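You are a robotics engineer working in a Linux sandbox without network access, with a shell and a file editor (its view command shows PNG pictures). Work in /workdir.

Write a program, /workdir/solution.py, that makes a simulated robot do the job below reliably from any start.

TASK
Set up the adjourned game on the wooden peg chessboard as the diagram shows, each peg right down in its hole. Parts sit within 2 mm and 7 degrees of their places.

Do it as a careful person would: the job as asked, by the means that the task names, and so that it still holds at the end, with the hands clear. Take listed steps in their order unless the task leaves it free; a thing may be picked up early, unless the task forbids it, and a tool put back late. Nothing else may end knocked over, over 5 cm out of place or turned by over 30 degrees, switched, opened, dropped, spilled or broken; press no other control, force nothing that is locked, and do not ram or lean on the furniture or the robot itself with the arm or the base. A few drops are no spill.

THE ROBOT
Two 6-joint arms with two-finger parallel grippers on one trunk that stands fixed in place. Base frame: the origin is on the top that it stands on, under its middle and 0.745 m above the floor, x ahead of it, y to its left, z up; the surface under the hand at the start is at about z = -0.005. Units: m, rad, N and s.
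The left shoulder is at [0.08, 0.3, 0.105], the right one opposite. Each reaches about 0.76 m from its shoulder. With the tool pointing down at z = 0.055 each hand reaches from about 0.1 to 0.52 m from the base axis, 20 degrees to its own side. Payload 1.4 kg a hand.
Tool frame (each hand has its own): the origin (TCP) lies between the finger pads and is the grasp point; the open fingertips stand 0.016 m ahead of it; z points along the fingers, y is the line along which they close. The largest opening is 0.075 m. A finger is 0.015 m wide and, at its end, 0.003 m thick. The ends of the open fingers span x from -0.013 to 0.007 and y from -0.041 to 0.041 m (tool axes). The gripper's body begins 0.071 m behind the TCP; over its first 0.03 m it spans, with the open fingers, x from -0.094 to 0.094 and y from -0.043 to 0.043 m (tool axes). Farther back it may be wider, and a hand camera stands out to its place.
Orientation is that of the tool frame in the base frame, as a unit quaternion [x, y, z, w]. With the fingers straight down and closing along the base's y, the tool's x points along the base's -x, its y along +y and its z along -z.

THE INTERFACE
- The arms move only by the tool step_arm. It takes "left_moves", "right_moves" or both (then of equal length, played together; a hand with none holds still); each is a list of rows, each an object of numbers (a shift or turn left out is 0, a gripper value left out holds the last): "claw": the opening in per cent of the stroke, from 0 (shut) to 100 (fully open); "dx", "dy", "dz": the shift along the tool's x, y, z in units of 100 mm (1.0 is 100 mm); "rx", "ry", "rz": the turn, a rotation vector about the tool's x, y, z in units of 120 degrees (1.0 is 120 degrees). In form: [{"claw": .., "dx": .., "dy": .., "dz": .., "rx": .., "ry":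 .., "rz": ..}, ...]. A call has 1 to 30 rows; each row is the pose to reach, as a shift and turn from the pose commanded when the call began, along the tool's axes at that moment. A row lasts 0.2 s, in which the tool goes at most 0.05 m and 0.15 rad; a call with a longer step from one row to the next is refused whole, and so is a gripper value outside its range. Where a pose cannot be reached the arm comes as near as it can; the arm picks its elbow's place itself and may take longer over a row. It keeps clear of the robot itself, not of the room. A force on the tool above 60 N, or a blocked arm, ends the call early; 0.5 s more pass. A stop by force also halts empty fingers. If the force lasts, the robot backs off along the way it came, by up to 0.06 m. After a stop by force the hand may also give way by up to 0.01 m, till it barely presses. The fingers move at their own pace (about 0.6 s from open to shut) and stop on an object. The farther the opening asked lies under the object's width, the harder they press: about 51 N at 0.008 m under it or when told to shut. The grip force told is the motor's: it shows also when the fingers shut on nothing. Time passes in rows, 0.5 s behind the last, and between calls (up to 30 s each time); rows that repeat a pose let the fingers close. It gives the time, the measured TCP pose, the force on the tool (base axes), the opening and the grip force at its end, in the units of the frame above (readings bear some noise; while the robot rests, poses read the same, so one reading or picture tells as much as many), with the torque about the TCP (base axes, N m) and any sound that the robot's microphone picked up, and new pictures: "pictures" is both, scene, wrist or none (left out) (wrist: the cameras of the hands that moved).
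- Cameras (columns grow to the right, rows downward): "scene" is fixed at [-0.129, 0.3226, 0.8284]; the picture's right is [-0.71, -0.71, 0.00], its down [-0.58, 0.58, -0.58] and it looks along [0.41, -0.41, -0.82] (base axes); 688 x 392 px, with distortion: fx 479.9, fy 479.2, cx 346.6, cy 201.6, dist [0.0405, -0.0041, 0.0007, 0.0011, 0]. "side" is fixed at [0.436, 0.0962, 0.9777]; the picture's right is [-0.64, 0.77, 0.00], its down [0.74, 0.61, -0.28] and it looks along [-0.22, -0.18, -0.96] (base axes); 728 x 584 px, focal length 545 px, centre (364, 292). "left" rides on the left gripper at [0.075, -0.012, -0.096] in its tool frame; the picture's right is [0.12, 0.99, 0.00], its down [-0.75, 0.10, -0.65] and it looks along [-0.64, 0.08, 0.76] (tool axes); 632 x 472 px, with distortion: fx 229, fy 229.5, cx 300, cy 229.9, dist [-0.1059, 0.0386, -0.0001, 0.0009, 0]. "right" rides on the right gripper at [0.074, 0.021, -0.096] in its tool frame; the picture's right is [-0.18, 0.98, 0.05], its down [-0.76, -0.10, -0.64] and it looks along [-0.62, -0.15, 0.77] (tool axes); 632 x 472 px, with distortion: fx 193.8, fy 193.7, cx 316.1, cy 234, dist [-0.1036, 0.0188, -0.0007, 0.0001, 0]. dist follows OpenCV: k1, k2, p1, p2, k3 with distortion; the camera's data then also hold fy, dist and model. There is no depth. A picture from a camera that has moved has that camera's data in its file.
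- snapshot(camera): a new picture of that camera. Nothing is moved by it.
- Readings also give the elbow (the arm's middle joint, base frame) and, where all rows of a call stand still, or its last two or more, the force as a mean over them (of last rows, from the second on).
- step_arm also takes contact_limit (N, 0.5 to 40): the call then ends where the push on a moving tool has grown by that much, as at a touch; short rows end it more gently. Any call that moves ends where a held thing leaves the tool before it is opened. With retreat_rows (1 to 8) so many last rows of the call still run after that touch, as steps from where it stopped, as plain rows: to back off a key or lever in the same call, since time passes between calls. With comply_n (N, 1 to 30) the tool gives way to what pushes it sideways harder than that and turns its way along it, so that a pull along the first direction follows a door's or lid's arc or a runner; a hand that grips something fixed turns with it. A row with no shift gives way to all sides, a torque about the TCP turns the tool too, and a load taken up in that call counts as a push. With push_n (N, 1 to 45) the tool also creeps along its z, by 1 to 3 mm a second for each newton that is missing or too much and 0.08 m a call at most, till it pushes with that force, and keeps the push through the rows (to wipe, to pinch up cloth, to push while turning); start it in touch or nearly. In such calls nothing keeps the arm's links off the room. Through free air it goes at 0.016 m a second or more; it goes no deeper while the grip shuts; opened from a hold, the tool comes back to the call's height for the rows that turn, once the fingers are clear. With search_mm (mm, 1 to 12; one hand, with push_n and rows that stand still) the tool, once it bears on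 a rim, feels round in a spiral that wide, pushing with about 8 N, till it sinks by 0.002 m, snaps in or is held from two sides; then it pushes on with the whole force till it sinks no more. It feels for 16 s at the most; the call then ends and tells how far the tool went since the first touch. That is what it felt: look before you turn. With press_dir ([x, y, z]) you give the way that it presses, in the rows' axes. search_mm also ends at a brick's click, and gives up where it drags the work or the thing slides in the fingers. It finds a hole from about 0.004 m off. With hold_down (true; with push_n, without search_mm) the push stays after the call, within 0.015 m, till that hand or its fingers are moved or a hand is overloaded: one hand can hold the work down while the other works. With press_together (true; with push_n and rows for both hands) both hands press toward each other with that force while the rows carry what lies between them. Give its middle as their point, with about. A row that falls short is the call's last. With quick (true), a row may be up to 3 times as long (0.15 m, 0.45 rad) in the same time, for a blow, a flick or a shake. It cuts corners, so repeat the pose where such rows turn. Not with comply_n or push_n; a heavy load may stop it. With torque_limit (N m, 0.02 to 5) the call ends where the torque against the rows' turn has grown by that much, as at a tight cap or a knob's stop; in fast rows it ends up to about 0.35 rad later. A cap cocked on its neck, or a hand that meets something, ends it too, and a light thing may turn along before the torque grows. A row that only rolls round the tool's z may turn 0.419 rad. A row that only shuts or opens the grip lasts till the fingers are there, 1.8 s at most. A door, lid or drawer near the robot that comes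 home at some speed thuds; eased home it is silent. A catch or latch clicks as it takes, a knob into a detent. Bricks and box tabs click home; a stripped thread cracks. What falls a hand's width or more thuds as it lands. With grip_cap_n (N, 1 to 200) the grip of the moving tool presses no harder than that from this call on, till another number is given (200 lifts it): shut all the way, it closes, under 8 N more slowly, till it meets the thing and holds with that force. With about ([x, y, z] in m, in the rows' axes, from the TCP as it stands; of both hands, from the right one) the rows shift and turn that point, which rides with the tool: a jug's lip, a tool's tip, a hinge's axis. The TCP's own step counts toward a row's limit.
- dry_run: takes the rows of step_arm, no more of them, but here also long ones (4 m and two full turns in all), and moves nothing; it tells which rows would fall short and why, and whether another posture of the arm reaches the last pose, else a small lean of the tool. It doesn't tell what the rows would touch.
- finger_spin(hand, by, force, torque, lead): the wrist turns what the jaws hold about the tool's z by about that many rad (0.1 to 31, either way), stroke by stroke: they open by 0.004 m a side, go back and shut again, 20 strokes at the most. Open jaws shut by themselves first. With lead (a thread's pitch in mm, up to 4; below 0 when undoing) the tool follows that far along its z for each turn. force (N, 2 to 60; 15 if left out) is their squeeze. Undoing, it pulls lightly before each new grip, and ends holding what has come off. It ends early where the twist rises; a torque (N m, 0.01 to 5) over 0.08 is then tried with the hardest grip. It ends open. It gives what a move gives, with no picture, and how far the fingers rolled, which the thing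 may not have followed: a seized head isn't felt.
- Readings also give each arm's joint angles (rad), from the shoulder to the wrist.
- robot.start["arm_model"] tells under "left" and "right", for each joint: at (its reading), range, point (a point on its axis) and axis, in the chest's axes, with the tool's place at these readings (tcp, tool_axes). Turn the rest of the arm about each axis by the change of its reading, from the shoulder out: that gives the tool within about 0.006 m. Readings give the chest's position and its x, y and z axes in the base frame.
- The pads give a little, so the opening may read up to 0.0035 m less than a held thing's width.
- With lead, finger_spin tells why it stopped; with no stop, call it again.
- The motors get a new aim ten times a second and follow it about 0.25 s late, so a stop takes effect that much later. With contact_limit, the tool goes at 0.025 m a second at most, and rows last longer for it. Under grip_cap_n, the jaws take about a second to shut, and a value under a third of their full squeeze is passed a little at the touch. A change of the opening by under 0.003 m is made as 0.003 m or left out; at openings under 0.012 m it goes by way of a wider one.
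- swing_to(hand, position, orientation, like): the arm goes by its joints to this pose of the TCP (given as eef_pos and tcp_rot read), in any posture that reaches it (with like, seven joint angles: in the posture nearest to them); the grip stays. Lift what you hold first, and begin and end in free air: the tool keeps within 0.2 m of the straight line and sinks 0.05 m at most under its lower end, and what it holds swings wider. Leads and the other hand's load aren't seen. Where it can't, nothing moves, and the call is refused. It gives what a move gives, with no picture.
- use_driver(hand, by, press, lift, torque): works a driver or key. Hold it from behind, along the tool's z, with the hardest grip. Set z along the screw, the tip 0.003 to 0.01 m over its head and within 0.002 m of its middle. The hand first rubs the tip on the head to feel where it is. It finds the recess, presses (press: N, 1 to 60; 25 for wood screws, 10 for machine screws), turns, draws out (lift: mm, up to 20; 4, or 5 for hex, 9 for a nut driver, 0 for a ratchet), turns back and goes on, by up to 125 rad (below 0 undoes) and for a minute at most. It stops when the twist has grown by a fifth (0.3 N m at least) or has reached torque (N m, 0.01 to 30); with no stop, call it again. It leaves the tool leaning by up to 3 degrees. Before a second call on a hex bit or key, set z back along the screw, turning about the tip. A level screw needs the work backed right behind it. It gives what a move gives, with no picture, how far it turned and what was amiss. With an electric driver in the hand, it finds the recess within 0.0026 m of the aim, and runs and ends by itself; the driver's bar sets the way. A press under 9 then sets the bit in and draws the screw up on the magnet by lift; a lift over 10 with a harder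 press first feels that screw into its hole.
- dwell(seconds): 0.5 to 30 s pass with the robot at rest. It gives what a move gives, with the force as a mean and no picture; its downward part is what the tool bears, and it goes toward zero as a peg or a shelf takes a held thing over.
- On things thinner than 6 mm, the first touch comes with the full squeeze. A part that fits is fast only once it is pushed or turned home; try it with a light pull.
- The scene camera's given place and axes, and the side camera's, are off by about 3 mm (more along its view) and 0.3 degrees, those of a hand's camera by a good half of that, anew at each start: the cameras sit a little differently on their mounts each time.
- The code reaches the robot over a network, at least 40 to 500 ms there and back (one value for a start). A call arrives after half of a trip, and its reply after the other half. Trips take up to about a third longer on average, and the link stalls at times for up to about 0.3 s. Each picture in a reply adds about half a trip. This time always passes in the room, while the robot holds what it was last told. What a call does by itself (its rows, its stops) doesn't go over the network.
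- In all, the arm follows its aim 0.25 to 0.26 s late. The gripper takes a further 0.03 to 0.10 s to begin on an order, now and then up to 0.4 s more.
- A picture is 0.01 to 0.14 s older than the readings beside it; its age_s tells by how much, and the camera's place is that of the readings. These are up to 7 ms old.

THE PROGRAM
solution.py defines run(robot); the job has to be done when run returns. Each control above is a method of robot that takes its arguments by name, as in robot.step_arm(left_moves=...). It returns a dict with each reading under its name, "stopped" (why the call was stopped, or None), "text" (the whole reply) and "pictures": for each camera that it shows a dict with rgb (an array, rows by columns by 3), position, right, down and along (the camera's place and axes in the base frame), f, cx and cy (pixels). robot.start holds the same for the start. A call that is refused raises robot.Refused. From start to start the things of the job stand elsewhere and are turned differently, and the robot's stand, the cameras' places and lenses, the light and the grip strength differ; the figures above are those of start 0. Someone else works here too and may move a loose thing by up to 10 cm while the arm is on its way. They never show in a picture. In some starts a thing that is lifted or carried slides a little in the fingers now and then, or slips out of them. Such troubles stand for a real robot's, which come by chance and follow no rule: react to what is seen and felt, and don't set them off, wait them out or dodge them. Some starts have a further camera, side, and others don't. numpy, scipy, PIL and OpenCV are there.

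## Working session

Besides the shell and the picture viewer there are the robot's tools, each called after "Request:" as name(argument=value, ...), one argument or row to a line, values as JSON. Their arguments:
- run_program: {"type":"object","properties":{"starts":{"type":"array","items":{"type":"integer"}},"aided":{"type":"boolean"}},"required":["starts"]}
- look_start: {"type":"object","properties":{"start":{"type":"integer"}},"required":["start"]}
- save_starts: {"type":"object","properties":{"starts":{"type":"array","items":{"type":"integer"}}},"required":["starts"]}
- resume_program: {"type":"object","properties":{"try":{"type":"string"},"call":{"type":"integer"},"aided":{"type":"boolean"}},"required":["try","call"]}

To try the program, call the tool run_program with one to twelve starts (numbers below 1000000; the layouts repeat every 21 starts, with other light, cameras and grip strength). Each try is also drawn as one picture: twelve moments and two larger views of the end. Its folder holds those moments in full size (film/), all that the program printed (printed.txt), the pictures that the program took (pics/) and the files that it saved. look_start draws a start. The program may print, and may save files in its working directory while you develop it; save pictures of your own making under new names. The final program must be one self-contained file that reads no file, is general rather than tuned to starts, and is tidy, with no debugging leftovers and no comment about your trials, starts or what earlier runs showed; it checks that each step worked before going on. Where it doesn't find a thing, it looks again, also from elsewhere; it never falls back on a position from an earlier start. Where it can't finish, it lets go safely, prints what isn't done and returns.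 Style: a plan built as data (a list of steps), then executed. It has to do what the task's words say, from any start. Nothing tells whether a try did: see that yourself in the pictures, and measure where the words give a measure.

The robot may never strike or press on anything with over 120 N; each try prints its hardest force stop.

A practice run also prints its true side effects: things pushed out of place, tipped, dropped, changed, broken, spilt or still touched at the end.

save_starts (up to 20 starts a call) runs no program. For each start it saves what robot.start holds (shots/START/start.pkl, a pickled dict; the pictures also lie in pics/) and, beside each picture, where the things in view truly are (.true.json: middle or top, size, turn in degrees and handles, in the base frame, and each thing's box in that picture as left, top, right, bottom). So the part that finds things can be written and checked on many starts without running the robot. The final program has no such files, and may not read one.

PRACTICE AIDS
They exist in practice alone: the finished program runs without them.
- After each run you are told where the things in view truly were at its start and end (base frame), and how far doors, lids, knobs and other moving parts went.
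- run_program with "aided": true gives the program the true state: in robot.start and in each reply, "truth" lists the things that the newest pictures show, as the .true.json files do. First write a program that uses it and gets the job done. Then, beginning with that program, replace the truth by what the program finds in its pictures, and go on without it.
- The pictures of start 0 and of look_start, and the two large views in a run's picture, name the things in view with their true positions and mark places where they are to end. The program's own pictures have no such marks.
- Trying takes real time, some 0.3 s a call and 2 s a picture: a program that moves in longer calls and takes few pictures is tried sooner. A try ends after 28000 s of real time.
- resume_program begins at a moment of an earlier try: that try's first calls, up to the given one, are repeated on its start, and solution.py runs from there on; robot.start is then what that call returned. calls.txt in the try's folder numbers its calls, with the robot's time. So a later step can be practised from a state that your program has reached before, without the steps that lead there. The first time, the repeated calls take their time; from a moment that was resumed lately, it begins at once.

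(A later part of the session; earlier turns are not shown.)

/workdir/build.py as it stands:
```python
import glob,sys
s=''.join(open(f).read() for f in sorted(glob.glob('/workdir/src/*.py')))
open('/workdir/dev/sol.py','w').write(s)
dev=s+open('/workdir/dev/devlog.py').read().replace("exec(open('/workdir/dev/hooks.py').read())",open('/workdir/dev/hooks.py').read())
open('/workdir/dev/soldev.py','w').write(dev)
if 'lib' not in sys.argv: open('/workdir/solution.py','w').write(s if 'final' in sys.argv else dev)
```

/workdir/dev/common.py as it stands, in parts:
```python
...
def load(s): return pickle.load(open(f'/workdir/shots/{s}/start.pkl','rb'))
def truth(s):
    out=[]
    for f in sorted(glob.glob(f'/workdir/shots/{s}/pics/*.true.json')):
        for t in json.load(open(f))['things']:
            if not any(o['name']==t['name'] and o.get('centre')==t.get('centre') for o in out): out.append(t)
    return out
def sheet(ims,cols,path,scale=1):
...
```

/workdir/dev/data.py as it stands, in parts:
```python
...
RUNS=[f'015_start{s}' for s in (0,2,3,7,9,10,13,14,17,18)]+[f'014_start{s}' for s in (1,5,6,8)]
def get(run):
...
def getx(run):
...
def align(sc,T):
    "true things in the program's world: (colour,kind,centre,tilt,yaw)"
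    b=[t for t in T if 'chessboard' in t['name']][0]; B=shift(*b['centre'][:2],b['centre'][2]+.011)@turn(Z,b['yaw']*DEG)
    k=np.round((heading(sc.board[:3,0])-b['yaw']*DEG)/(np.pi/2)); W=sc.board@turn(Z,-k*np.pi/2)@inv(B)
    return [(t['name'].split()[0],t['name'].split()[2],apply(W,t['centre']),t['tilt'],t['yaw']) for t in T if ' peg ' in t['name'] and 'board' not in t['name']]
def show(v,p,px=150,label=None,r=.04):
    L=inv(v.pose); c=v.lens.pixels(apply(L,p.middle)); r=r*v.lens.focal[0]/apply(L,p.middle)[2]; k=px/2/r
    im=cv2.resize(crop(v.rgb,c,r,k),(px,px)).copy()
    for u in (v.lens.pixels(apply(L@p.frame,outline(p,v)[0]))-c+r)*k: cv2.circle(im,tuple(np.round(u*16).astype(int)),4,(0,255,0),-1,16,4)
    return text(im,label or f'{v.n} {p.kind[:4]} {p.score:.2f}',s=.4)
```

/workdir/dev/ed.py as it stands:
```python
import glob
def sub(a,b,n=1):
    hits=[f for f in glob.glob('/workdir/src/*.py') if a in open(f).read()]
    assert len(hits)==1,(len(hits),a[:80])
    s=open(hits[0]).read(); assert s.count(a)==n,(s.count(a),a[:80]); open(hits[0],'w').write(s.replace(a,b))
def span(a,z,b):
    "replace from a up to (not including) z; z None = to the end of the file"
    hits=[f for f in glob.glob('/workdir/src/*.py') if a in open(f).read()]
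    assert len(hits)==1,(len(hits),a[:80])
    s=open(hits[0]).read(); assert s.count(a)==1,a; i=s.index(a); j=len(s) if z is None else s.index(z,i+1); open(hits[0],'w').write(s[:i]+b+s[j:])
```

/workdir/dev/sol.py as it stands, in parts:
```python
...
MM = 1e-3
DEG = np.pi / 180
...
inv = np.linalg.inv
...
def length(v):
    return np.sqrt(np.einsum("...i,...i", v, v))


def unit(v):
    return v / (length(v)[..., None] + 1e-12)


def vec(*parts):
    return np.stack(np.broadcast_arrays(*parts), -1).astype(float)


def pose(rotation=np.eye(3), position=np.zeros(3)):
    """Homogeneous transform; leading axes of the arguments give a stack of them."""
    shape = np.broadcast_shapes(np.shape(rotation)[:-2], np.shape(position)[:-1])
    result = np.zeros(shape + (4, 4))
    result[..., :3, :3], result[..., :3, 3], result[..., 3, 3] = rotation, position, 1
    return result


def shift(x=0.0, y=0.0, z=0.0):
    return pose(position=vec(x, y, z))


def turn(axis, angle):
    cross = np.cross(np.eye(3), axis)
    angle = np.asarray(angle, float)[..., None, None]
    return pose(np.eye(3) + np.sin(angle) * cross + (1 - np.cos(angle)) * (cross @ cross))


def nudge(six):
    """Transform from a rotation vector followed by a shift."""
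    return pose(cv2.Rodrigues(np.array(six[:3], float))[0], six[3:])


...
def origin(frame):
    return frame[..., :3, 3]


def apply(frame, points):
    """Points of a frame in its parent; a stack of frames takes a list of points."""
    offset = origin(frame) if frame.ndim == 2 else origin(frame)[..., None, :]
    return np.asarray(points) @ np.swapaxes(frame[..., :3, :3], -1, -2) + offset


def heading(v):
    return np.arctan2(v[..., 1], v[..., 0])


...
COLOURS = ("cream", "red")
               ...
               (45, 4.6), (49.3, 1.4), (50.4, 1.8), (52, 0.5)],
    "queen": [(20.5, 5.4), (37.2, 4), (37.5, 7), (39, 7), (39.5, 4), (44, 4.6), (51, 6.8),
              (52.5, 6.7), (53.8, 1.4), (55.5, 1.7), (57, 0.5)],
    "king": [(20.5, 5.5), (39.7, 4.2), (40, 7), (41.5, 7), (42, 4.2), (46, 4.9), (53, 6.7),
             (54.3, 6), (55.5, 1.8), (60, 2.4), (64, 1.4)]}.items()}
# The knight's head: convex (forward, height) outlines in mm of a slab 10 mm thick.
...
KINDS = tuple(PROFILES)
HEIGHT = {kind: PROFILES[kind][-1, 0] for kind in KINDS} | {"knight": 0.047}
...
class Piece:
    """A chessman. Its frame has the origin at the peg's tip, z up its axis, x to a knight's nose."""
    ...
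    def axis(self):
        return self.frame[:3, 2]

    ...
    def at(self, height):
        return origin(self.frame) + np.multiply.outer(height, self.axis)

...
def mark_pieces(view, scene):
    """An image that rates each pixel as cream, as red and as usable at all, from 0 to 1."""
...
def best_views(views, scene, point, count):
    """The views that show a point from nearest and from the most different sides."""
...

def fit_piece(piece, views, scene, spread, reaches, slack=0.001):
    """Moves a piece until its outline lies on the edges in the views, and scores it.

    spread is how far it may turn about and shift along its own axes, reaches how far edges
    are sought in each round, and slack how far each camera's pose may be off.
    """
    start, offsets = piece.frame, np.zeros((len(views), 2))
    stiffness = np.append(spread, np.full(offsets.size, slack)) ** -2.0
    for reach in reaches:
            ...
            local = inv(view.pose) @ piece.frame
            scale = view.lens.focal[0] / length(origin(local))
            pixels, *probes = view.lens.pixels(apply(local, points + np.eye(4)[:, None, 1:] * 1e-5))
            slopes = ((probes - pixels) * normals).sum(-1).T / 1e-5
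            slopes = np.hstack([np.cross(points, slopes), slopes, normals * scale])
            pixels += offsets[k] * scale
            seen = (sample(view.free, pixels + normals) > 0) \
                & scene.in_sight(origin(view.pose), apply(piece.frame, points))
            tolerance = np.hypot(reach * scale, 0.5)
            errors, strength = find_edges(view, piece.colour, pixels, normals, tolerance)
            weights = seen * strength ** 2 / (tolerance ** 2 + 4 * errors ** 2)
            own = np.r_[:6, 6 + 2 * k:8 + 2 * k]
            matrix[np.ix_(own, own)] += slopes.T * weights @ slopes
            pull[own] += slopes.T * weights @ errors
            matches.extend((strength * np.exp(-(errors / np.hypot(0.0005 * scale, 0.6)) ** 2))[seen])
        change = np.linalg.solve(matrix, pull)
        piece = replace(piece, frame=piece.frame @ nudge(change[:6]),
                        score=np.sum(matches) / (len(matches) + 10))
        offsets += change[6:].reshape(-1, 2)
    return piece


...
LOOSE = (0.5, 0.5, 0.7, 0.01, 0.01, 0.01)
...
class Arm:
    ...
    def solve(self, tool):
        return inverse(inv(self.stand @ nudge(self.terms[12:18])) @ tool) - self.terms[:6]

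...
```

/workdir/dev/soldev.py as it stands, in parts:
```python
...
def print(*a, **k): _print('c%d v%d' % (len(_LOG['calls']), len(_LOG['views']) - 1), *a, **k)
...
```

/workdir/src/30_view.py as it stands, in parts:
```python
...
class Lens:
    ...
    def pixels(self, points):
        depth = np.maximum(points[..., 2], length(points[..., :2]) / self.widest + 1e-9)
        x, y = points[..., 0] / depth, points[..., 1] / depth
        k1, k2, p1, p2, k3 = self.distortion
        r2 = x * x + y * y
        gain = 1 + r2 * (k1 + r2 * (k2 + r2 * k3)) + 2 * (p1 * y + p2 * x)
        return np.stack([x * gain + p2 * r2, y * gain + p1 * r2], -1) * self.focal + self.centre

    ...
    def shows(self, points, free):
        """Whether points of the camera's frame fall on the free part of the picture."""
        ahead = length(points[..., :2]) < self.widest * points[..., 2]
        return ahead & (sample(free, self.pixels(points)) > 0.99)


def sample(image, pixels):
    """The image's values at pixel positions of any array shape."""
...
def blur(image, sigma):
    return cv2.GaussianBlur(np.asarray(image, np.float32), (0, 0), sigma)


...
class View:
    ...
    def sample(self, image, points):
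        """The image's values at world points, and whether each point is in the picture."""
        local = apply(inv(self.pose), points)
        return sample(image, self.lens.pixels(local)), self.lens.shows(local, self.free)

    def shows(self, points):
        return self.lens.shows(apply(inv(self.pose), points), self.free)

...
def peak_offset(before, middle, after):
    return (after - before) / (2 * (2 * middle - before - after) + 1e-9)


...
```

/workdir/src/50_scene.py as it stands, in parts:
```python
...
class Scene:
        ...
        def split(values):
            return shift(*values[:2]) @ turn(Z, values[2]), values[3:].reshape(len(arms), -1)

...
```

View /workdir/v/a.png

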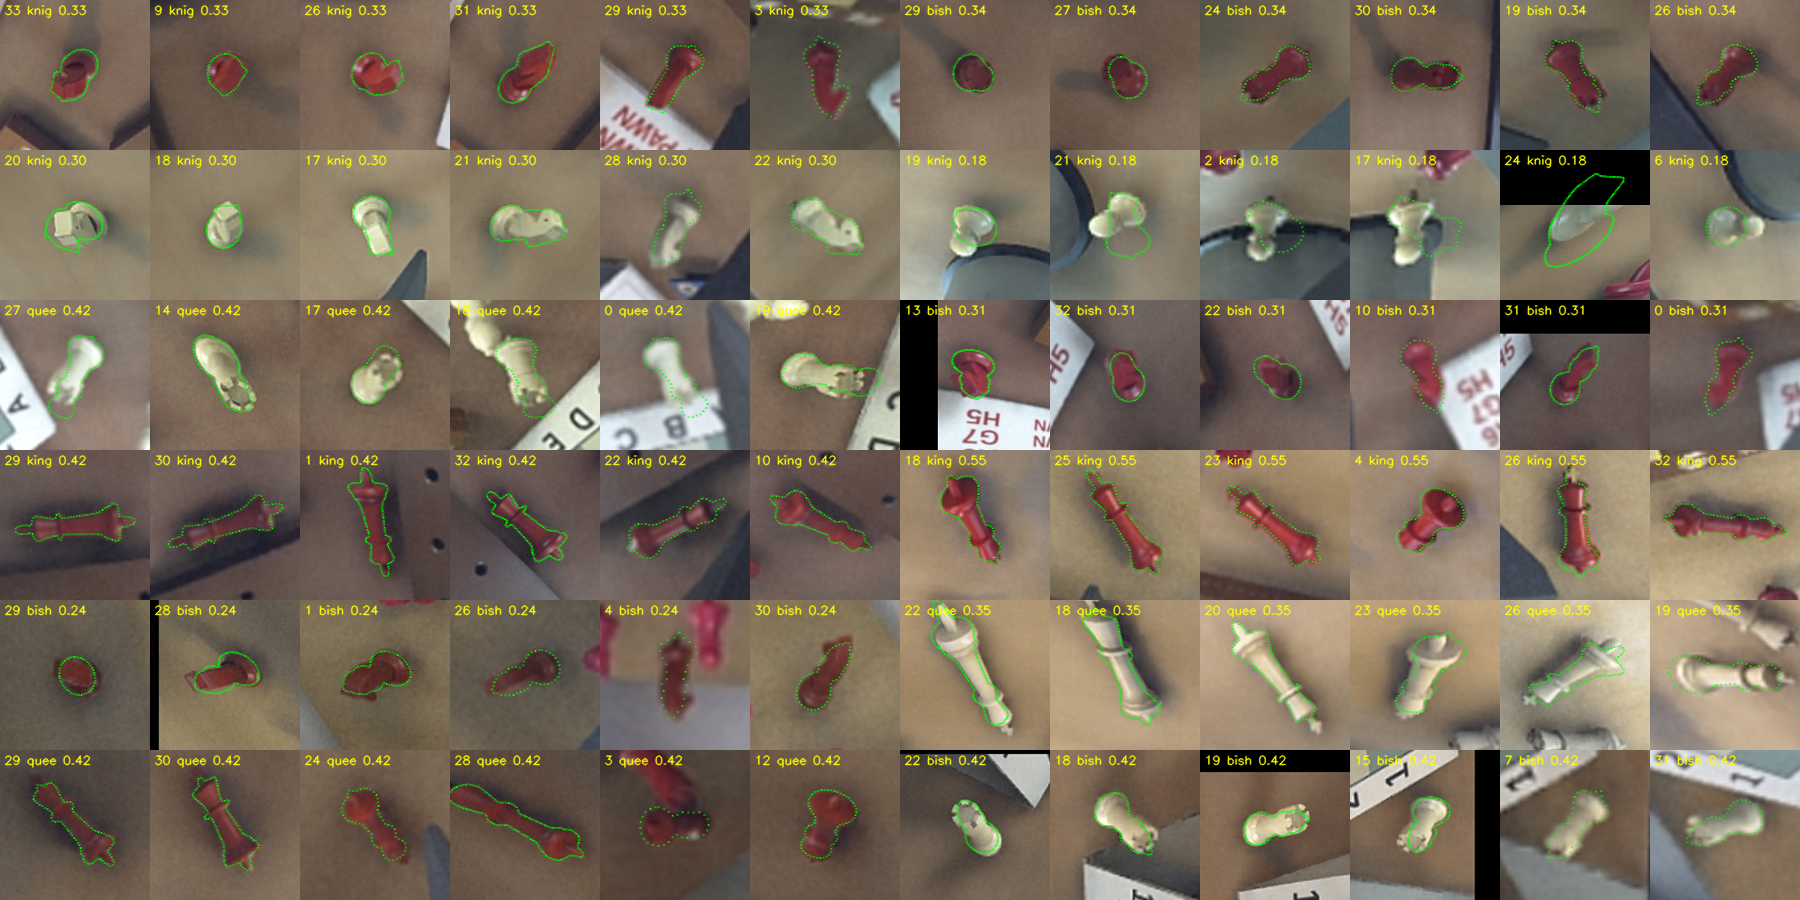

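```bash
cd /workdir/dev && cat > tfit.py <<'E'
"fits from the true poses -> runs/*/tfit.pkl"
import os; os.environ['OPENBLAS_NUM_THREADS']='1'
from data import *
from multiprocessing import Pool
cv2.setNumThreads(1)
def one(run):
    sc,V=getx(run); out=[]
    for c,k,m,tilt,yaw in align(sc,truth(int(run.split('start')[1]))):
        near=best_views(V,sc,m-[0,0,.01*(tilt<30)],8); tries=[]
        for hd in ([0] if tilt<10 else [yaw+90,yaw-90] if tilt>85 and k!='knight' else range(0,360,45)):
            for roll in (range(0,360,30 if tilt<10 else 90) if k=='knight' else [0]):
                tries.append(fit_piece(Piece(c,k,pose(position=m)@turn(Z,(hd+90)*DEG)@turn(X,tilt*DEG)@turn(Z,roll*DEG)@shift(z=-HEIGHT[k]/2)),near,sc,LOOSE,vec(3,2,1.5,1)*MM))
        p=fit_piece(max(tries,key=lambda p:p.score),near,sc,LOOSE,vec(2,1.5,1,.7,.5,.5)*MM)
        out.append((c,k,p.frame,p.score,tilt,yaw,[v.n for v in near]))
    pickle.dump(out,open(f'/workdir/runs/{run}/tfit.pkl','wb')); return out
if __name__=='__main__':
    R=sum(Pool(2).map(one,RUNS),[])
    for k in KINDS:
        print(k,[(c,np.percentile([r[3]*100 for r in R if r[:2]==(c,k)],[0,50,100])) for c in COLOURS],'tip z',np.percentile([r[2][2,3]*1e3 for r in R if r[1]==k and (r[4]<10)==(k not in('king','queen'))],[10,50,90]))
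    print([int((heading(r[2][:3,0])/DEG-r[5])%360) for r in R if r[1]=='knight'])
E
python tfit.py; cat > a.py <<'E'
from data import *
ims=[]
for kind in ('knight','king','queen','rook'):
    L=[]
    for run in RUNS:
        sc,V=getx(run)
        for c,k,f,s,tilt,yaw,ns in pickle.load(open(f'/workdir/runs/{run}/tfit.pkl','rb')):
            if k!=kind: continue
            p=Piece(c,k,f,s)
            for n in ns:
                v=V[n]; d=origin(v.pose)-p.middle
                if v.shows(p.at(np.array([0,.03,.06]))).all(): L.append((v.lens.focal[0]/length(d)*(1-(unit(d)@p.axis)**2),show(v,p,236,r=.036 if k in('king','queen') else .03)))
    ims+=[i for _,i in sorted(L,key=lambda x:-x[0])[:16 if kind=='knight' else 8]]
sheet(ims,8,'../v/a.png')
E
python a.py
```

```text
pawn [('cream', array([39.6, 58.6, 75.3])), ('red', array([31.7, 54.4, 66.6]))] tip z [-0.8  0.6  1.7]
rook [('cream', array([32.6, 53.7, 71.1])), ('red', array([31.3, 46.3, 61.4]))] tip z [-0.9  0.5  1.4]
knight [('cream', array([33.6, 47.8, 64.2])), ('red', array([28.5, 35.5, 41.7]))] tip z [-1.3 -0.   0.6]
bishop [('cream', array([39.6, 55.1, 71.7])), ('red', array([26.2, 44.6, 52.6]))] tip z [-1.2  0.4  1.5]
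queen [('cream', array([40.3, 53.5, 67.6])), ('red', array([26.2, 43.5, 51. ]))] tip z [ 9.  10.3 11.3]
king [('cream', array([45.1, 56.2, 68.9])), ('red', array([33.4, 46.6, 55.3]))] tip z [ 8.9 10.1 11. ]
[355, 13, 4, 308, 354, 358, 1, 342, 358, 349, 359, 11, 1, 11, 5, 5, 5, 15, 358, 298, 2, 359, 0, 346, 1, 5, 358, 351]
```

View /workdir/v/a.png

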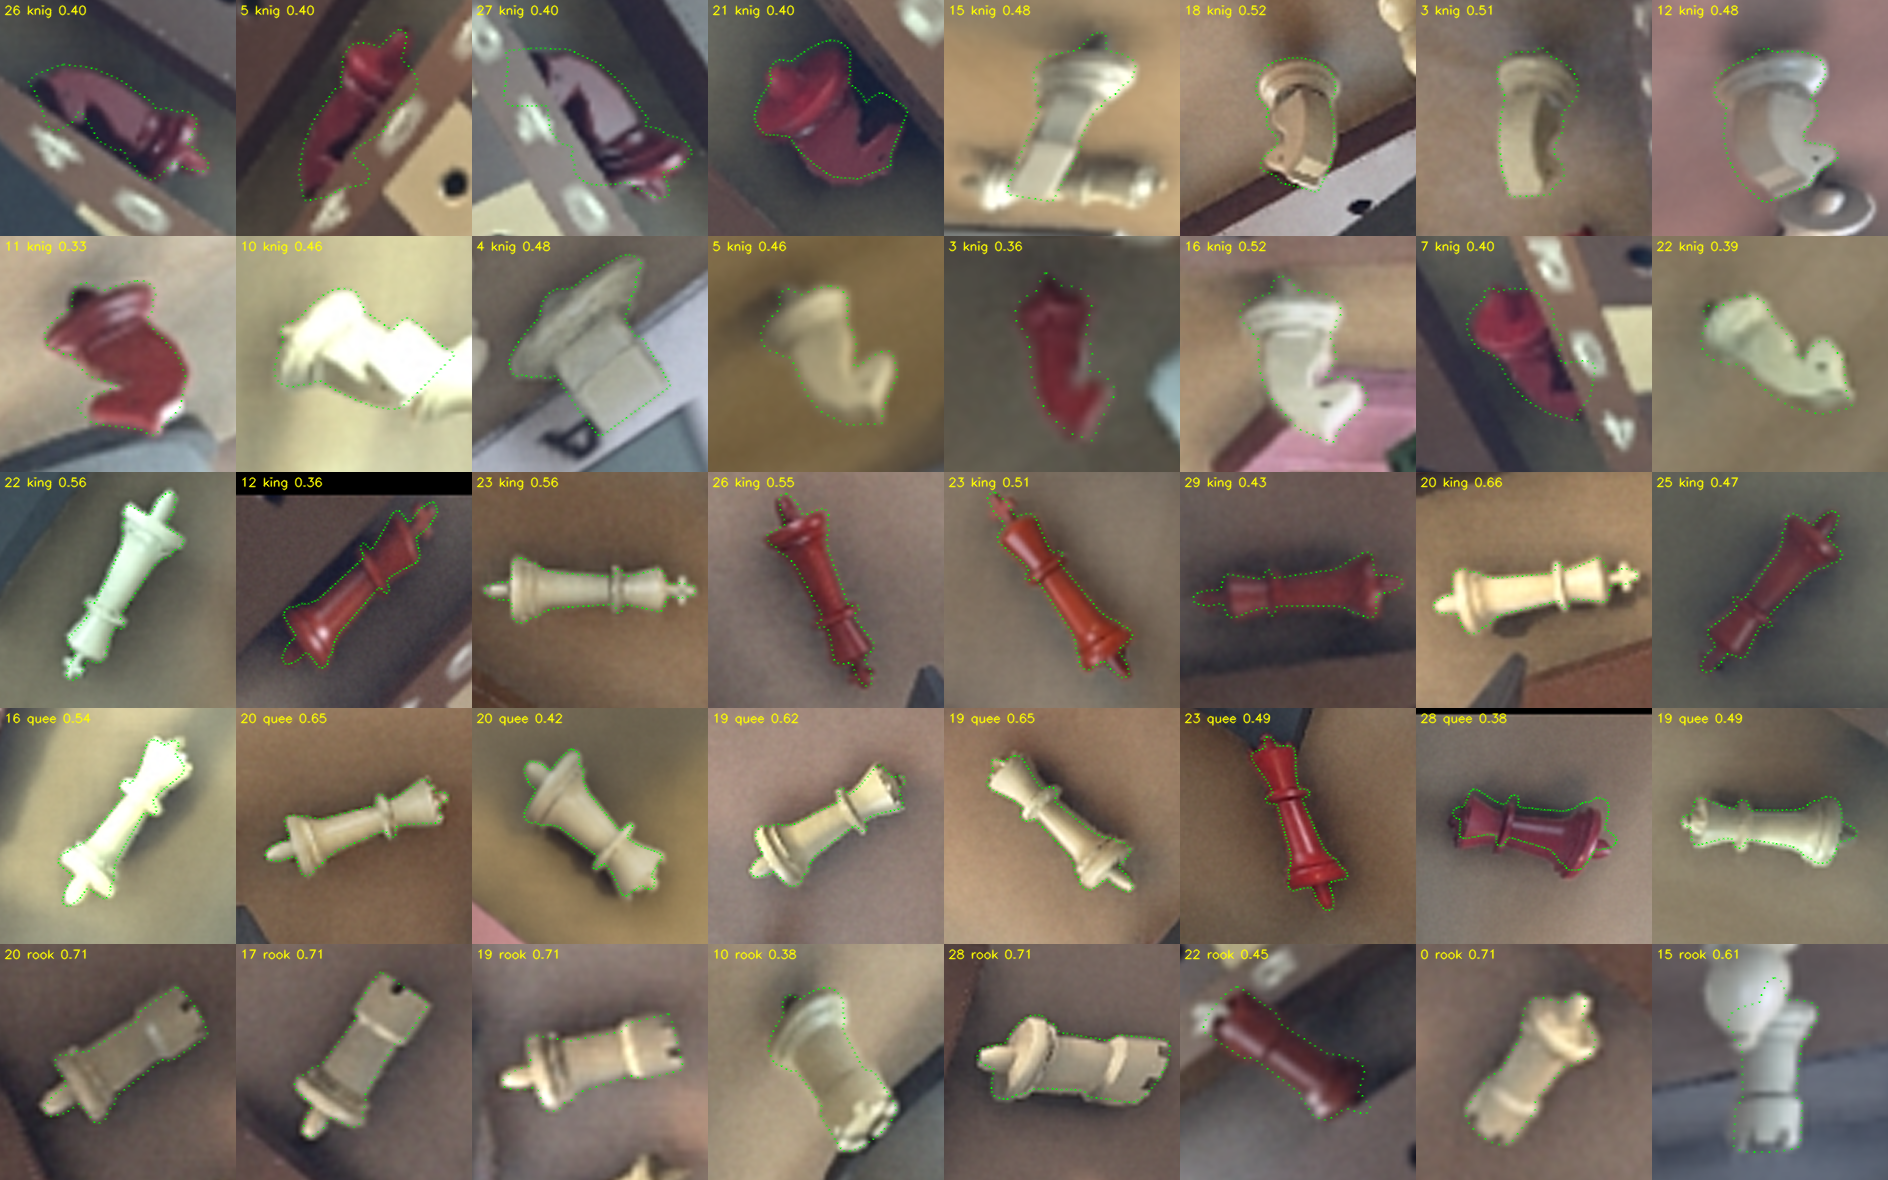

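```bash
cd /workdir/dev && cat > res.py <<'E'
from data import *
rec=[]; o0=S.outline; f0=S.find_edges
def o(p,v): r=o0(p,v); rec.append([p,v,*r]); return r
def f(*a): r=f0(*a); rec[-1]+=r; return r
S.outline=o; S.find_edges=f; D={}
for run in RUNS:
    sc,V=getx(run)
    for c,k,F,s,tilt,yaw,ns in pickle.load(open(f'/workdir/runs/{run}/tfit.pkl','rb')):
        fit_piece(Piece(c,k,F),[V[n] for n in ns],sc,LOOSE,vec(1.5,1,.8,.8)*MM)
        for p,v,P,N,e,w in rec[-len(ns):]:
            L=inv(v.pose)@p.frame; px,*pr=v.lens.pixels(apply(L,P+np.eye(4)[:,None,1:]*1e-5)); g=((pr-px)*N).sum(-1).T/1e-5
            ok=(w>.5)&(length(g)>1000); D.setdefault((k,c),[]).extend(np.c_[P*1e3,unit(g),e/length(g)*1e3][ok])
        rec.clear()
for (k,c),d in sorted(D.items()):
    d=np.array(d); print(k[:4],c[0],' '.join('%d:%d'%(h,round(10*np.median(d[m,6]))) for h in range(0,66,3) if (m:=(d[:,2]>=h)&(d[:,2]<h+3)).sum()>20))
    if k=='knight':
        d=d[d[:,2]>20]; print('  faces',np.median(d[abs(d[:,4])>.9,6]).round(2)); d=d[abs(d[:,4])<.6]
        for nm,sg in(('front',1),('back',-1)): print('  ',nm,' '.join('%d:%d'%(h,round(10*np.median(d[m,6]))) for h in range(20,48,2) if (m:=(d[:,2]>=h)&(d[:,2]<h+2)&(d[:,3]*sg>0)).sum()>10))
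E
python res.py
```

```text
bish c 0:-1 6:0 9:1 12:1 15:0 18:-1 21:-1 30:2 33:1 36:4 39:1 42:0 45:0 48:0 51:-4
bish r 0:-1 3:-2 6:-2 9:-2 12:-2 15:-3 18:-5 21:-4 30:-3 33:-3 36:-1 39:-3 42:-2 45:-2 48:-1 51:-4
king c 0:1 3:1 6:-1 9:0 12:3 15:2 18:3 21:3 24:4 27:3 30:2 33:2 36:2 39:3 42:6 45:5 48:4 51:2 54:-2 57:0 60:1 63:0
king r 0:0 3:0 6:-4 9:-4 12:-2 15:-1 18:0 21:1 24:1 27:0 30:0 33:0 36:0 39:0 42:4 45:1 48:1 51:-2 54:-3 57:1 60:1 63:0
knig c 0:-1 6:0 9:0 12:1 15:1 18:-2 21:-3 24:-2 27:-1 30:-1 33:-1 36:-2 39:-2 42:-1 45:-3 48:-3
  faces -0.14
   front 22:-5 24:-2 30:-2 32:-1 34:-2 36:-2 38:-1 40:-1 42:-2 44:0 46:-2
   back 28:-1 30:1 32:-1 34:-1 36:0 40:-1 42:-1 44:-3 46:-2
knig r 0:3 3:3 6:-1 9:-2 12:-2 15:-2 18:-2 21:-4 27:-2 30:-2 33:-2 36:-1 39:-1 42:-1 45:-2
  faces -0.09
   front 22:-6 32:-7 34:-5 36:-5 42:-1 44:-2 46:-3
   back 28:-3 30:-3 32:-2 34:-3 36:0 40:1 42:-1 44:-1 46:-1
pawn c 0:2 3:2 6:0 9:1 12:0 15:0 18:0 24:4 27:2 30:4 33:2 36:0
pawn r 0:-2 6:-1 9:-2 12:-1 15:-2 18:-2 24:-2 27:-1 30:0 33:0 36:0
quee c 0:1 3:2 6:0 9:0 12:1 15:1 18:2 21:2 24:2 27:1 30:2 33:1 36:2 39:2 42:5 45:5 48:5 51:1 54:2
quee r 0:0 3:0 6:-3 9:-3 12:-3 15:-2 18:0 21:0 24:0 27:1 30:0 33:0 36:0 39:0 42:2 45:2 48:2 51:0 54:2
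rook c 0:2 6:0 9:0 12:0 15:0 18:0 30:1 33:4 42:1 45:0
rook r 6:-2 9:-1 12:0 15:-2 30:-3 33:-1 42:0 45:-1
```

```bash
cd /workdir/dev && python - <<'E'
from ed import *
sub("[(20.5, 5.4), (37.2, 4), (37.5, 7), (39, 7), (39.5, 4), (44, 4.6), (51, 6.8),","[(20.5, 5.5), (37.2, 4.1), (37.5, 7), (39, 7), (39.5, 4.2), (44, 5), (51, 6.9),")
sub("[(20.5, 5.5), (39.7, 4.2), (40, 7), (41.5, 7), (42, 4.2), (46, 4.9), (53, 6.7),","[(20.5, 5.7), (39.7, 4.3), (40, 7), (41.5, 7), (42, 4.5), (46, 5.2), (53, 6.7),")
sub("(54.3, 6), (55.5, 1.8)","(54.1, 6), (55.3, 1.8)")
E
cd .. && python build.py lib && cd dev && cat > cls.py <<'E'
import os; os.environ['OPENBLAS_NUM_THREADS']='1'
from data import *
import sys
from multiprocessing import Pool
cv2.setNumThreads(1)
P=dict(off=60,sat=.25,cl=1,cn=-1,cc=1,rl=0,rc=1,sig=.6)
def find_edges(view, colour, pixels, normals, reach):
    steps = np.arange(-np.ceil(3 * reach) - 3, np.ceil(3 * reach) + 4) / 2
    t = np.log(sample(view.smooth, pixels[:, None] + steps[:, None] * normals[:, None]) + P['off'])
    d, steps = t[:, :-4] + t[:, 1:-3] - t[:, 3:-1] - t[:, 4:], steps[3:-3]
    L=d@np.float32([.3,.55,.15])
    drop = P['cc']*(d@np.float32([-2.3,2,.3]))+np.maximum(P['cl']*L,-P['cn']*L) if colour=='cream' else P['rc']*(d@np.float32([1,-1,0]))+np.maximum(P.get('rp',0)*L,-P['rl']*L)
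    before, middle, after = drop[:, :-2], drop[:, 1:-1], drop[:, 2:]
    strength = np.tanh(np.maximum(middle, 0) / P['sat']) * (middle >= np.maximum(before, after))
    best = np.arange(len(pixels)), (strength * np.exp(-0.5 * (steps / reach) ** 2)).argmax(1)
    fraction = np.clip(peak_offset(before[best], middle[best], after[best]), -0.5, 0.5)
    return steps[best[1]] + fraction / 2, strength[best]
S.find_edges=find_edges
def one(a):
    run,PP=a; P.update(PP); sc,V=getx(run); out=[]; rng=np.random.default_rng(0)
    for v in V: v.smooth=blur(v.rgb,P['sig'])
    for c,k,F,s,tilt,yaw,ns in pickle.load(open(f'/workdir/runs/{run}/tfit.pkl','rb')):
        if k=='pawn': continue
        near=[V[n] for n in ns]; F=F@nudge(rng.normal(0,[.06,.06,.2,.001,.001,.0015]))
        f=lambda kk,G:fit_piece(Piece(c,kk,G),near,sc,LOOSE,vec(3,2,1.2,.8,.5)*MM).score
        alt=[f(kk,F) for kk in dict(king=['queen'],queen=['king','bishop'],bishop=['queen','rook'],rook=['bishop','knight'],knight=['bishop','rook'])[k]]
        s=f(k,F); out.append((c,k,s,(s-max(alt))/s))
    return out
if __name__=='__main__':
    for a in sys.argv[1:]:
        R=sum(Pool(2).map(one,[(r,eval(f'dict({a})')) for r in RUNS]),[]); print(a)
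        for c in COLOURS: print('  ',c[0],'%.2f/%.2f'%tuple(np.percentile([r[2] for r in R if r[0]==c],[0,50])),' '.join(k[:2]+':%d/%d/%d'%tuple(np.percentile([100*r[3] for r in R if r[:2]==(c,k)],[0,15,50])) for k in KINDS[1:]))
E
time python cls.py "" "cn=0,rl=.5" "cn=.5,rl=1,rc=2,rp=.5" "cn=0,cc=2,rl=1,rc=2,sat=.5" "cn=0,rl=.5,sat=.12" "cn=0,rl=1,rc=2,sig=.9"
```

```text
   c 0.25/0.51 ro:-20/-4/0 kn:5/14/22 bi:19/25/30 qu:10/16/22 ki:-1/2/7
   r 0.21/0.42 ro:8/16/27 kn:-12/5/12 bi:4/11/24 qu:17/20/26 ki:-5/1/4
cn=0,rl=.5
   c 0.25/0.52 ro:-21/-5/1 kn:5/12/22 bi:19/25/32 qu:10/16/21 ki:-1/2/7
   r 0.30/0.48 ro:17/21/29 kn:-9/5/10 bi:8/16/23 qu:19/21/28 ki:-4/0/4
cn=.5,rl=1,rc=2,rp=.5
   c 0.28/0.52 ro:-16/-6/0 kn:12/13/21 bi:14/24/32 qu:9/15/20 ki:-2/2/6
   r 0.36/0.60 ro:17/18/25 kn:-11/8/12 bi:6/7/18 qu:19/22/27 ki:-3/0/5
cn=0,cc=2,rl=1,rc=2,sat=.5
   c 0.20/0.45 ro:-18/-1/17 kn:9/14/21 bi:18/26/32 qu:8/16/23 ki:-1/2/7
   r 0.30/0.48 ro:17/21/29 kn:-9/5/10 bi:8/16/23 qu:19/21/28 ki:-4/0/4
cn=0,rl=.5,sat=.12
   c 0.30/0.55 ro:-21/-12/-3 kn:3/12/21 bi:9/20/26 qu:10/16/21 ki:0/2/6
   r 0.37/0.58 ro:17/20/25 kn:-11/6/11 bi:6/9/18 qu:18/21/27 ki:-3/0/5
cn=0,rl=1,rc=2,sig=.9
   c 0.23/0.50 ro:-20/1/13 kn:10/14/22 bi:19/23/33 qu:9/16/22 ki:-4/4/7
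   r 0.36/0.54 ro:12/18/25 kn:-12/5/11 bi:5/12/18 qu:19/21/26 ki:-2/0/5
real	1m3.903s
user	1m48.885s
sys	0m2.642s
```

```bash
cd /workdir/dev && python - <<'E'
s=open('cls.py').read()
s=s.replace("    best = np.arange","""    if P.get('gate'): strength=strength*(1-P['gate']*sample(view.marks,(pixels[:, None] + (steps[:, None]+P.get('out',3)) * normals[:, None])/2)[...,COLOURS.index(colour)])
    best = np.arange""").replace("v.smooth=blur(v.rgb,P['sig'])","v.smooth=blur(v.rgb,P['sig']); v.marks=mark_pieces(v,sc)")
s=s.replace("t = np.log(sample(view.smooth, pixels[:, None] + steps[:, None] * normals[:, None]) + P['off'])","t = np.log(sample(view.smooth, pixels[:, None] + steps[:, None] * normals[:, None]) + P['off'])\n    if P.get('tan'): t=ndimage.gaussian_filter1d(t,P['tan'],axis=0,mode='wrap')")
s=s.replace("P=dict(off=60,sat=.25,cl=1,cn=-1,cc=1,rl=0,rc=1,sig=.6)","P=dict(off=60,sat=.4,cl=1,cn=0,cc=1.5,rl=1,rc=2,sig=.6)")
open('cls.py','w').write(s)
E
python cls.py "" "gate=.7" "gate=.7,tan=1" "gate=.7,tan=1,cl=.5,cc=2" "gate=.7,tan=1,sat=.8" "gate=.7,tan=1,cn=.5,rp=.5"
```

```text
   c 0.22/0.47 ro:-19/0/15 kn:11/11/21 bi:20/25/33 qu:8/15/22 ki:-3/3/7
   r 0.33/0.52 ro:18/20/27 kn:-10/6/11 bi:7/14/22 qu:19/21/27 ki:-3/0/4
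gate=.7
   c 0.22/0.47 ro:-18/3/21 kn:10/12/22 bi:15/25/33 qu:8/15/23 ki:-2/3/7
   r 0.38/0.53 ro:18/22/29 kn:-2/6/12 bi:16/24/32 qu:19/21/26 ki:-4/1/5
gate=.7,tan=1
   c 0.23/0.51 ro:-23/0/19 kn:9/12/21 bi:22/26/35 qu:9/17/23 ki:0/2/8
   r 0.40/0.55 ro:14/18/28 kn:-2/6/11 bi:13/21/31 qu:19/22/27 ki:-2/-1/5
gate=.7,tan=1,cl=.5,cc=2
   c 0.20/0.44 ro:-6/3/21 kn:8/12/22 bi:14/24/33 qu:5/13/21 ki:-4/4/8
   r 0.40/0.55 ro:14/18/28 kn:-2/6/11 bi:13/21/31 qu:19/22/27 ki:-2/-1/5
gate=.7,tan=1,sat=.8
   c 0.12/0.32 ro:-16/2/21 kn:13/15/21 bi:21/24/34 qu:7/15/24 ki:-2/3/8
   r 0.25/0.41 ro:15/20/30 kn:-4/7/11 bi:16/23/34 qu:18/22/28 ki:-7/-4/4
gate=.7,tan=1,cn=.5,rp=.5
   c 0.25/0.51 ro:-13/6/18 kn:10/16/22 bi:22/27/35 qu:9/17/22 ki:-1/2/8
   r 0.40/0.58 ro:14/18/27 kn:-3/5/12 bi:12/20/32 qu:21/22/27 ki:-2/0/5
```

```bash
cd /workdir/dev && cat > a.py <<'E'
from cls import *
P.update(gate=.7,tan=1,cn=.5,rp=.5); L=[]
for run in RUNS:
    sc,V=getx(run)
    for c,k,F,s,tilt,yaw,ns in pickle.load(open(f'/workdir/runs/{run}/tfit.pkl','rb')):
        if (c,k) not in(('cream','rook'),('red','knight')): continue
        near=[V[n] for n in ns]
        for v in near: v.marks=mark_pieces(v,sc)
        a,b=[fit_piece(Piece(c,kk,F),near,sc,LOOSE,vec(3,2,1.2,.8,.5)*MM) for kk in (k,'bishop')]
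        L.append(((a.score-b.score)/a.score,run,k,[show(v,p,200,r=.03) for p in (a,b) for v in near]))
L.sort(key=lambda x:x[0]); print([(round(x[0],2),)+x[1:3] for x in L[:6]])
sheet(sum([x[3] for x in L[:3]],[]),8,'../v/a.png')
E
python a.py
```

```text
[(np.float64(-0.05), '015_start18', 'knight'), (np.float64(0.03), '014_start6', 'knight'), (np.float64(0.06), '015_start2', 'knight'), (np.float64(0.06), '015_start7', 'knight'), (np.float64(0.07), '015_start0', 'knight'), (np.float64(0.08), '015_start17', 'knight')]
```

View /workdir/v/a.png

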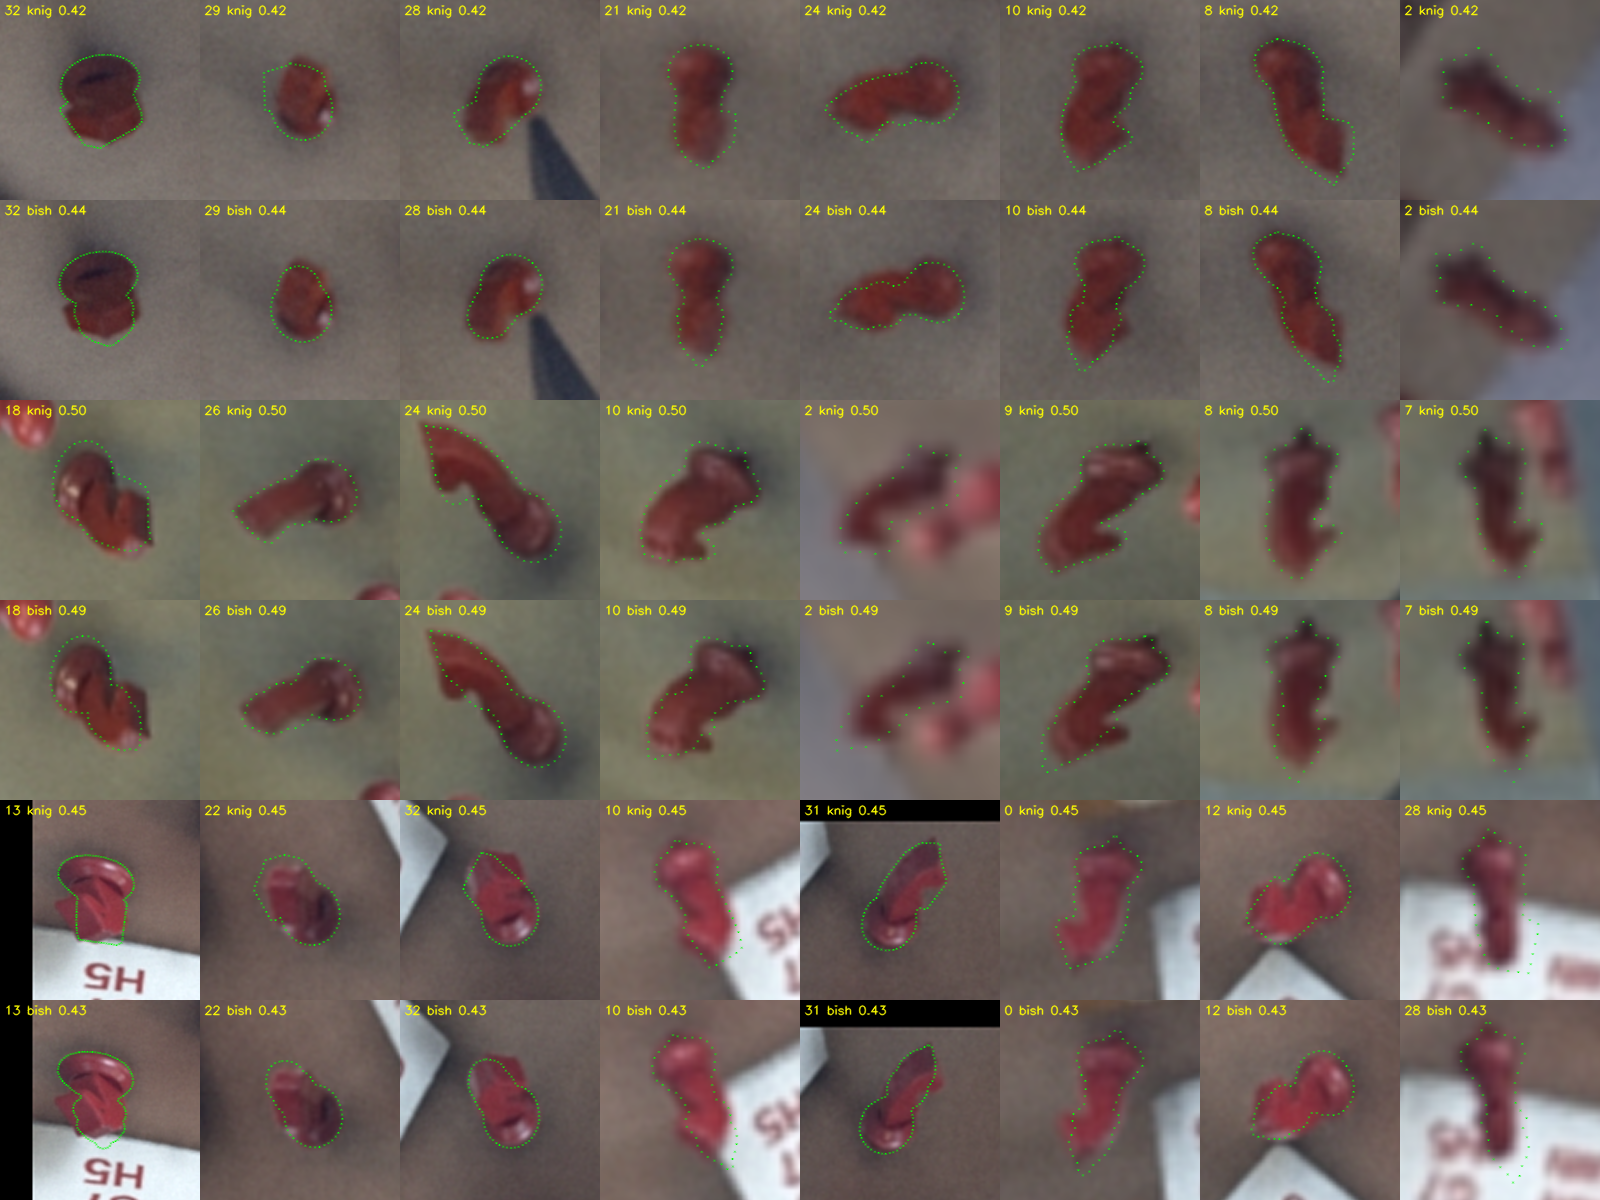

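```bash
cd /workdir/dev && python - <<'E'
from ed import *
span("def find_edges(","def fit_piece(",'''P = dict(off=60, rl=1, rp=.5, rc=2, sat=.4, cn=.5, cc=1.5, gate=.7, k=4, w=1, over=1, tol=.5, sc=.6, inner=0, n=1, out=3)
def find_edges(view, colour, pixels, normals, reach):
    """Offset along each normal to the piece's edge, and how distinct that edge is (0 to 1)."""
    steps = np.arange(-np.ceil(3 * reach) - 3, np.ceil(3 * reach) + 4) / 2
    lines = pixels[:, None] + steps[:, None] * normals[:, None]
    logs = ndimage.gaussian_filter1d(np.log(sample(view.smooth, lines) + P['off']), 1, axis=0, mode="wrap") * (P['off'] + 100) / 160
    drop, steps = logs[:, :-4] + logs[:, 1:-3] - logs[:, 3:-1] - logs[:, 4:], steps[3:-3]
    light = drop @ [0.3, 0.55, 0.15]
    drop = P['cc'] * drop @ [-2.3, 2, .3] + np.maximum(light, -P['cn'] * light) if colour == 'cream' else P['rc'] * drop @ [1, -1, 0] + np.maximum(P['rp'] * light, -P['rl'] * light)
    before, middle, after = drop[:, :-2], drop[:, 1:-1], drop[:, 2:]
    beyond = sample(view.marks, (lines[:, 3:-3] + P['out'] * normals[:, None]) / 2)[..., COLOURS.index(colour)]
    strength = np.tanh(np.maximum(middle, 0) / P['sat']) * (middle >= np.maximum(before, after)) * (1 - P['gate'] * beyond)
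    if P['inner']:
        m = sample(view.marks, (lines[:, 3:-3] - 2 * normals[:, None]) / 2)
        strength *= 1 - P['inner'] * m[..., 2] * (1 - m[..., COLOURS.index(colour)])
    best = np.arange(len(pixels)), (strength * np.exp(-0.5 * (steps / reach) ** 2)).argmax(1)
    fraction = np.clip(peak_offset(before[best], middle[best], after[best]), -0.5, 0.5)
    return steps[best[1]] + fraction / 2, strength[best]


''')
sub("weights = seen * strength ** 2 / (tolerance ** 2 + 4 * errors ** 2)","weights = P['w'] * seen * strength ** 2 / (tolerance ** 2 + P['k'] * errors ** 2)")
sub("change = np.linalg.solve(matrix, pull)","change = P['over'] * np.linalg.solve(matrix, pull)")
sub("np.hypot(reach * scale, 0.5)","np.hypot(reach * scale, P['tol'])")
sub("np.hypot(0.0005 * scale, 0.6)","np.hypot(0.0005 * scale, P['sc'])")
E
cd .. && python build.py lib && cd dev && cat > cls.py <<'E'
import os; os.environ['OPENBLAS_NUM_THREADS']='1'
from data import *
import sys
from multiprocessing import Pool
cv2.setNumThreads(1)
def one(a):
    run,PP=a; P.update(PP); sc,V=getx(run); out=[]; rng=np.random.default_rng(0)
    for v in V: v.marks=mark_pieces(v,sc)
    for c,k,F,s,tilt,yaw,ns in pickle.load(open(f'/workdir/runs/{run}/tfit.pkl','rb')):
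        if k=='pawn': continue
        if tilt<10: F=pose(position=origin(F))@turn(Z,yaw*DEG)
        near=[V[n] for n in ns]; F0=F; F=F@nudge(rng.normal(0,[.05,.05,0,.001,.001,.0015]))@turn(Z,rng.choice([-.45,.45]))
        f=lambda kk,G:fit_piece(Piece(c,kk,G),near,sc,LOOSE,vec(*P.get('R',(3,2.5,2,1.5,1,.8)))*MM)
        alt=[f(kk,F).score for kk in dict(king=['queen'],queen=['king'],bishop=['queen','rook'],rook=['bishop','knight'],knight=['bishop','rook'])[k]]
        p=f(k,F); s=p.score; out.append((c,k,s,(s-max(alt))/s,abs(heading((inv(F0)@p.frame)[:3,0]))/DEG,abs(np.degrees(np.arccos(p.axis[2]))-tilt)))
    return out
if __name__=='__main__':
    for a in sys.argv[1:]:
        R=sum(Pool(2).map(one,[(r,eval(f'dict({a})')) for r in RUNS]),[]); print(a,'yaw',np.percentile([r[4] for r in R if r[1]=='knight'],[50,90,100]),'tilt',np.percentile([r[5] for r in R],[50,95,100]))
        for c in COLOURS: print('  ',c[0],'%.2f/%.2f'%tuple(np.percentile([r[2] for r in R if r[0]==c],[0,50])),' '.join(k[:2]+':%d/%d'%tuple(np.percentile([100*r[3] for r in R if r[:2]==(c,k)],[0,50])) for k in KINDS[1:]))
E
python cls.py "" "k=1" "k=1,w=.2" "k=1,w=.2,over=1.4" "k=1,w=.2,over=1.4,off=200,inner=.7" "k=.5,w=.2,over=1.4,off=200,inner=.7,rl=.5,tol=1" "k=1,w=.2,over=1.4,off=200,inner=.7,rl=.5,gate=.9,out=2"
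```

```text
 yaw [20.  25.7 31.4] tilt [0.6 2.4 4.1]
   c 0.27/0.52 ro:17/25 kn:-13/11 bi:18/36 qu:10/19 ki:-3/8
   r 0.38/0.59 ro:11/24 kn:-15/2 bi:23/35 qu:19/25 ki:-1/5
k=1 yaw [15.1 23.2 29. ] tilt [0.6 2.4 3.8]
   c 0.29/0.53 ro:17/25 kn:-10/13 bi:21/36 qu:10/20 ki:-4/7
   r 0.35/0.61 ro:8/23 kn:-22/4 bi:24/34 qu:18/25 ki:0/5
k=1,w=.2 yaw [16.5 23.8 28.9] tilt [0.6 2.5 4.4]
   c 0.24/0.48 ro:16/27 kn:-8/14 bi:16/34 qu:10/20 ki:-4/9
   r 0.33/0.56 ro:12/24 kn:-19/4 bi:27/34 qu:19/25 ki:-1/4
k=1,w=.2,over=1.4 yaw [12.7 22.4 29.4] tilt [0.6 2.4 4.1]
   c 0.25/0.49 ro:16/25 kn:-6/16 bi:15/34 qu:9/22 ki:-3/8
   r 0.33/0.57 ro:10/22 kn:-20/3 bi:26/33 qu:19/25 ki:-1/4
k=1,w=.2,over=1.4,off=200,inner=.7 yaw [12.  22.  30.6] tilt [0.6 2.4 4.3]
   c 0.21/0.45 ro:14/28 kn:-7/16 bi:20/34 qu:11/25 ki:-5/6
   r 0.32/0.55 ro:23/30 kn:-13/8 bi:33/37 qu:20/27 ki:-3/3
k=.5,w=.2,over=1.4,off=200,inner=.7,rl=.5,tol=1 yaw [ 8.4 19.3 30.6] tilt [0.7 2.3 3.6]
   c 0.19/0.44 ro:15/28 kn:3/18 bi:18/33 qu:11/24 ki:-4/6
   r 0.27/0.50 ro:23/31 kn:-7/9 bi:33/39 qu:14/25 ki:-4/3
k=1,w=.2,over=1.4,off=200,inner=.7,rl=.5,gate=.9,out=2 yaw [11.6 22.2 30.9] tilt [0.6 2.6 4.4]
   c 0.21/0.44 ro:16/28 kn:-8/16 bi:19/34 qu:13/25 ki:-5/7
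   r 0.27/0.50 ro:22/31 kn:-12/7 bi:31/36 qu:15/26 ki:-4/4
```

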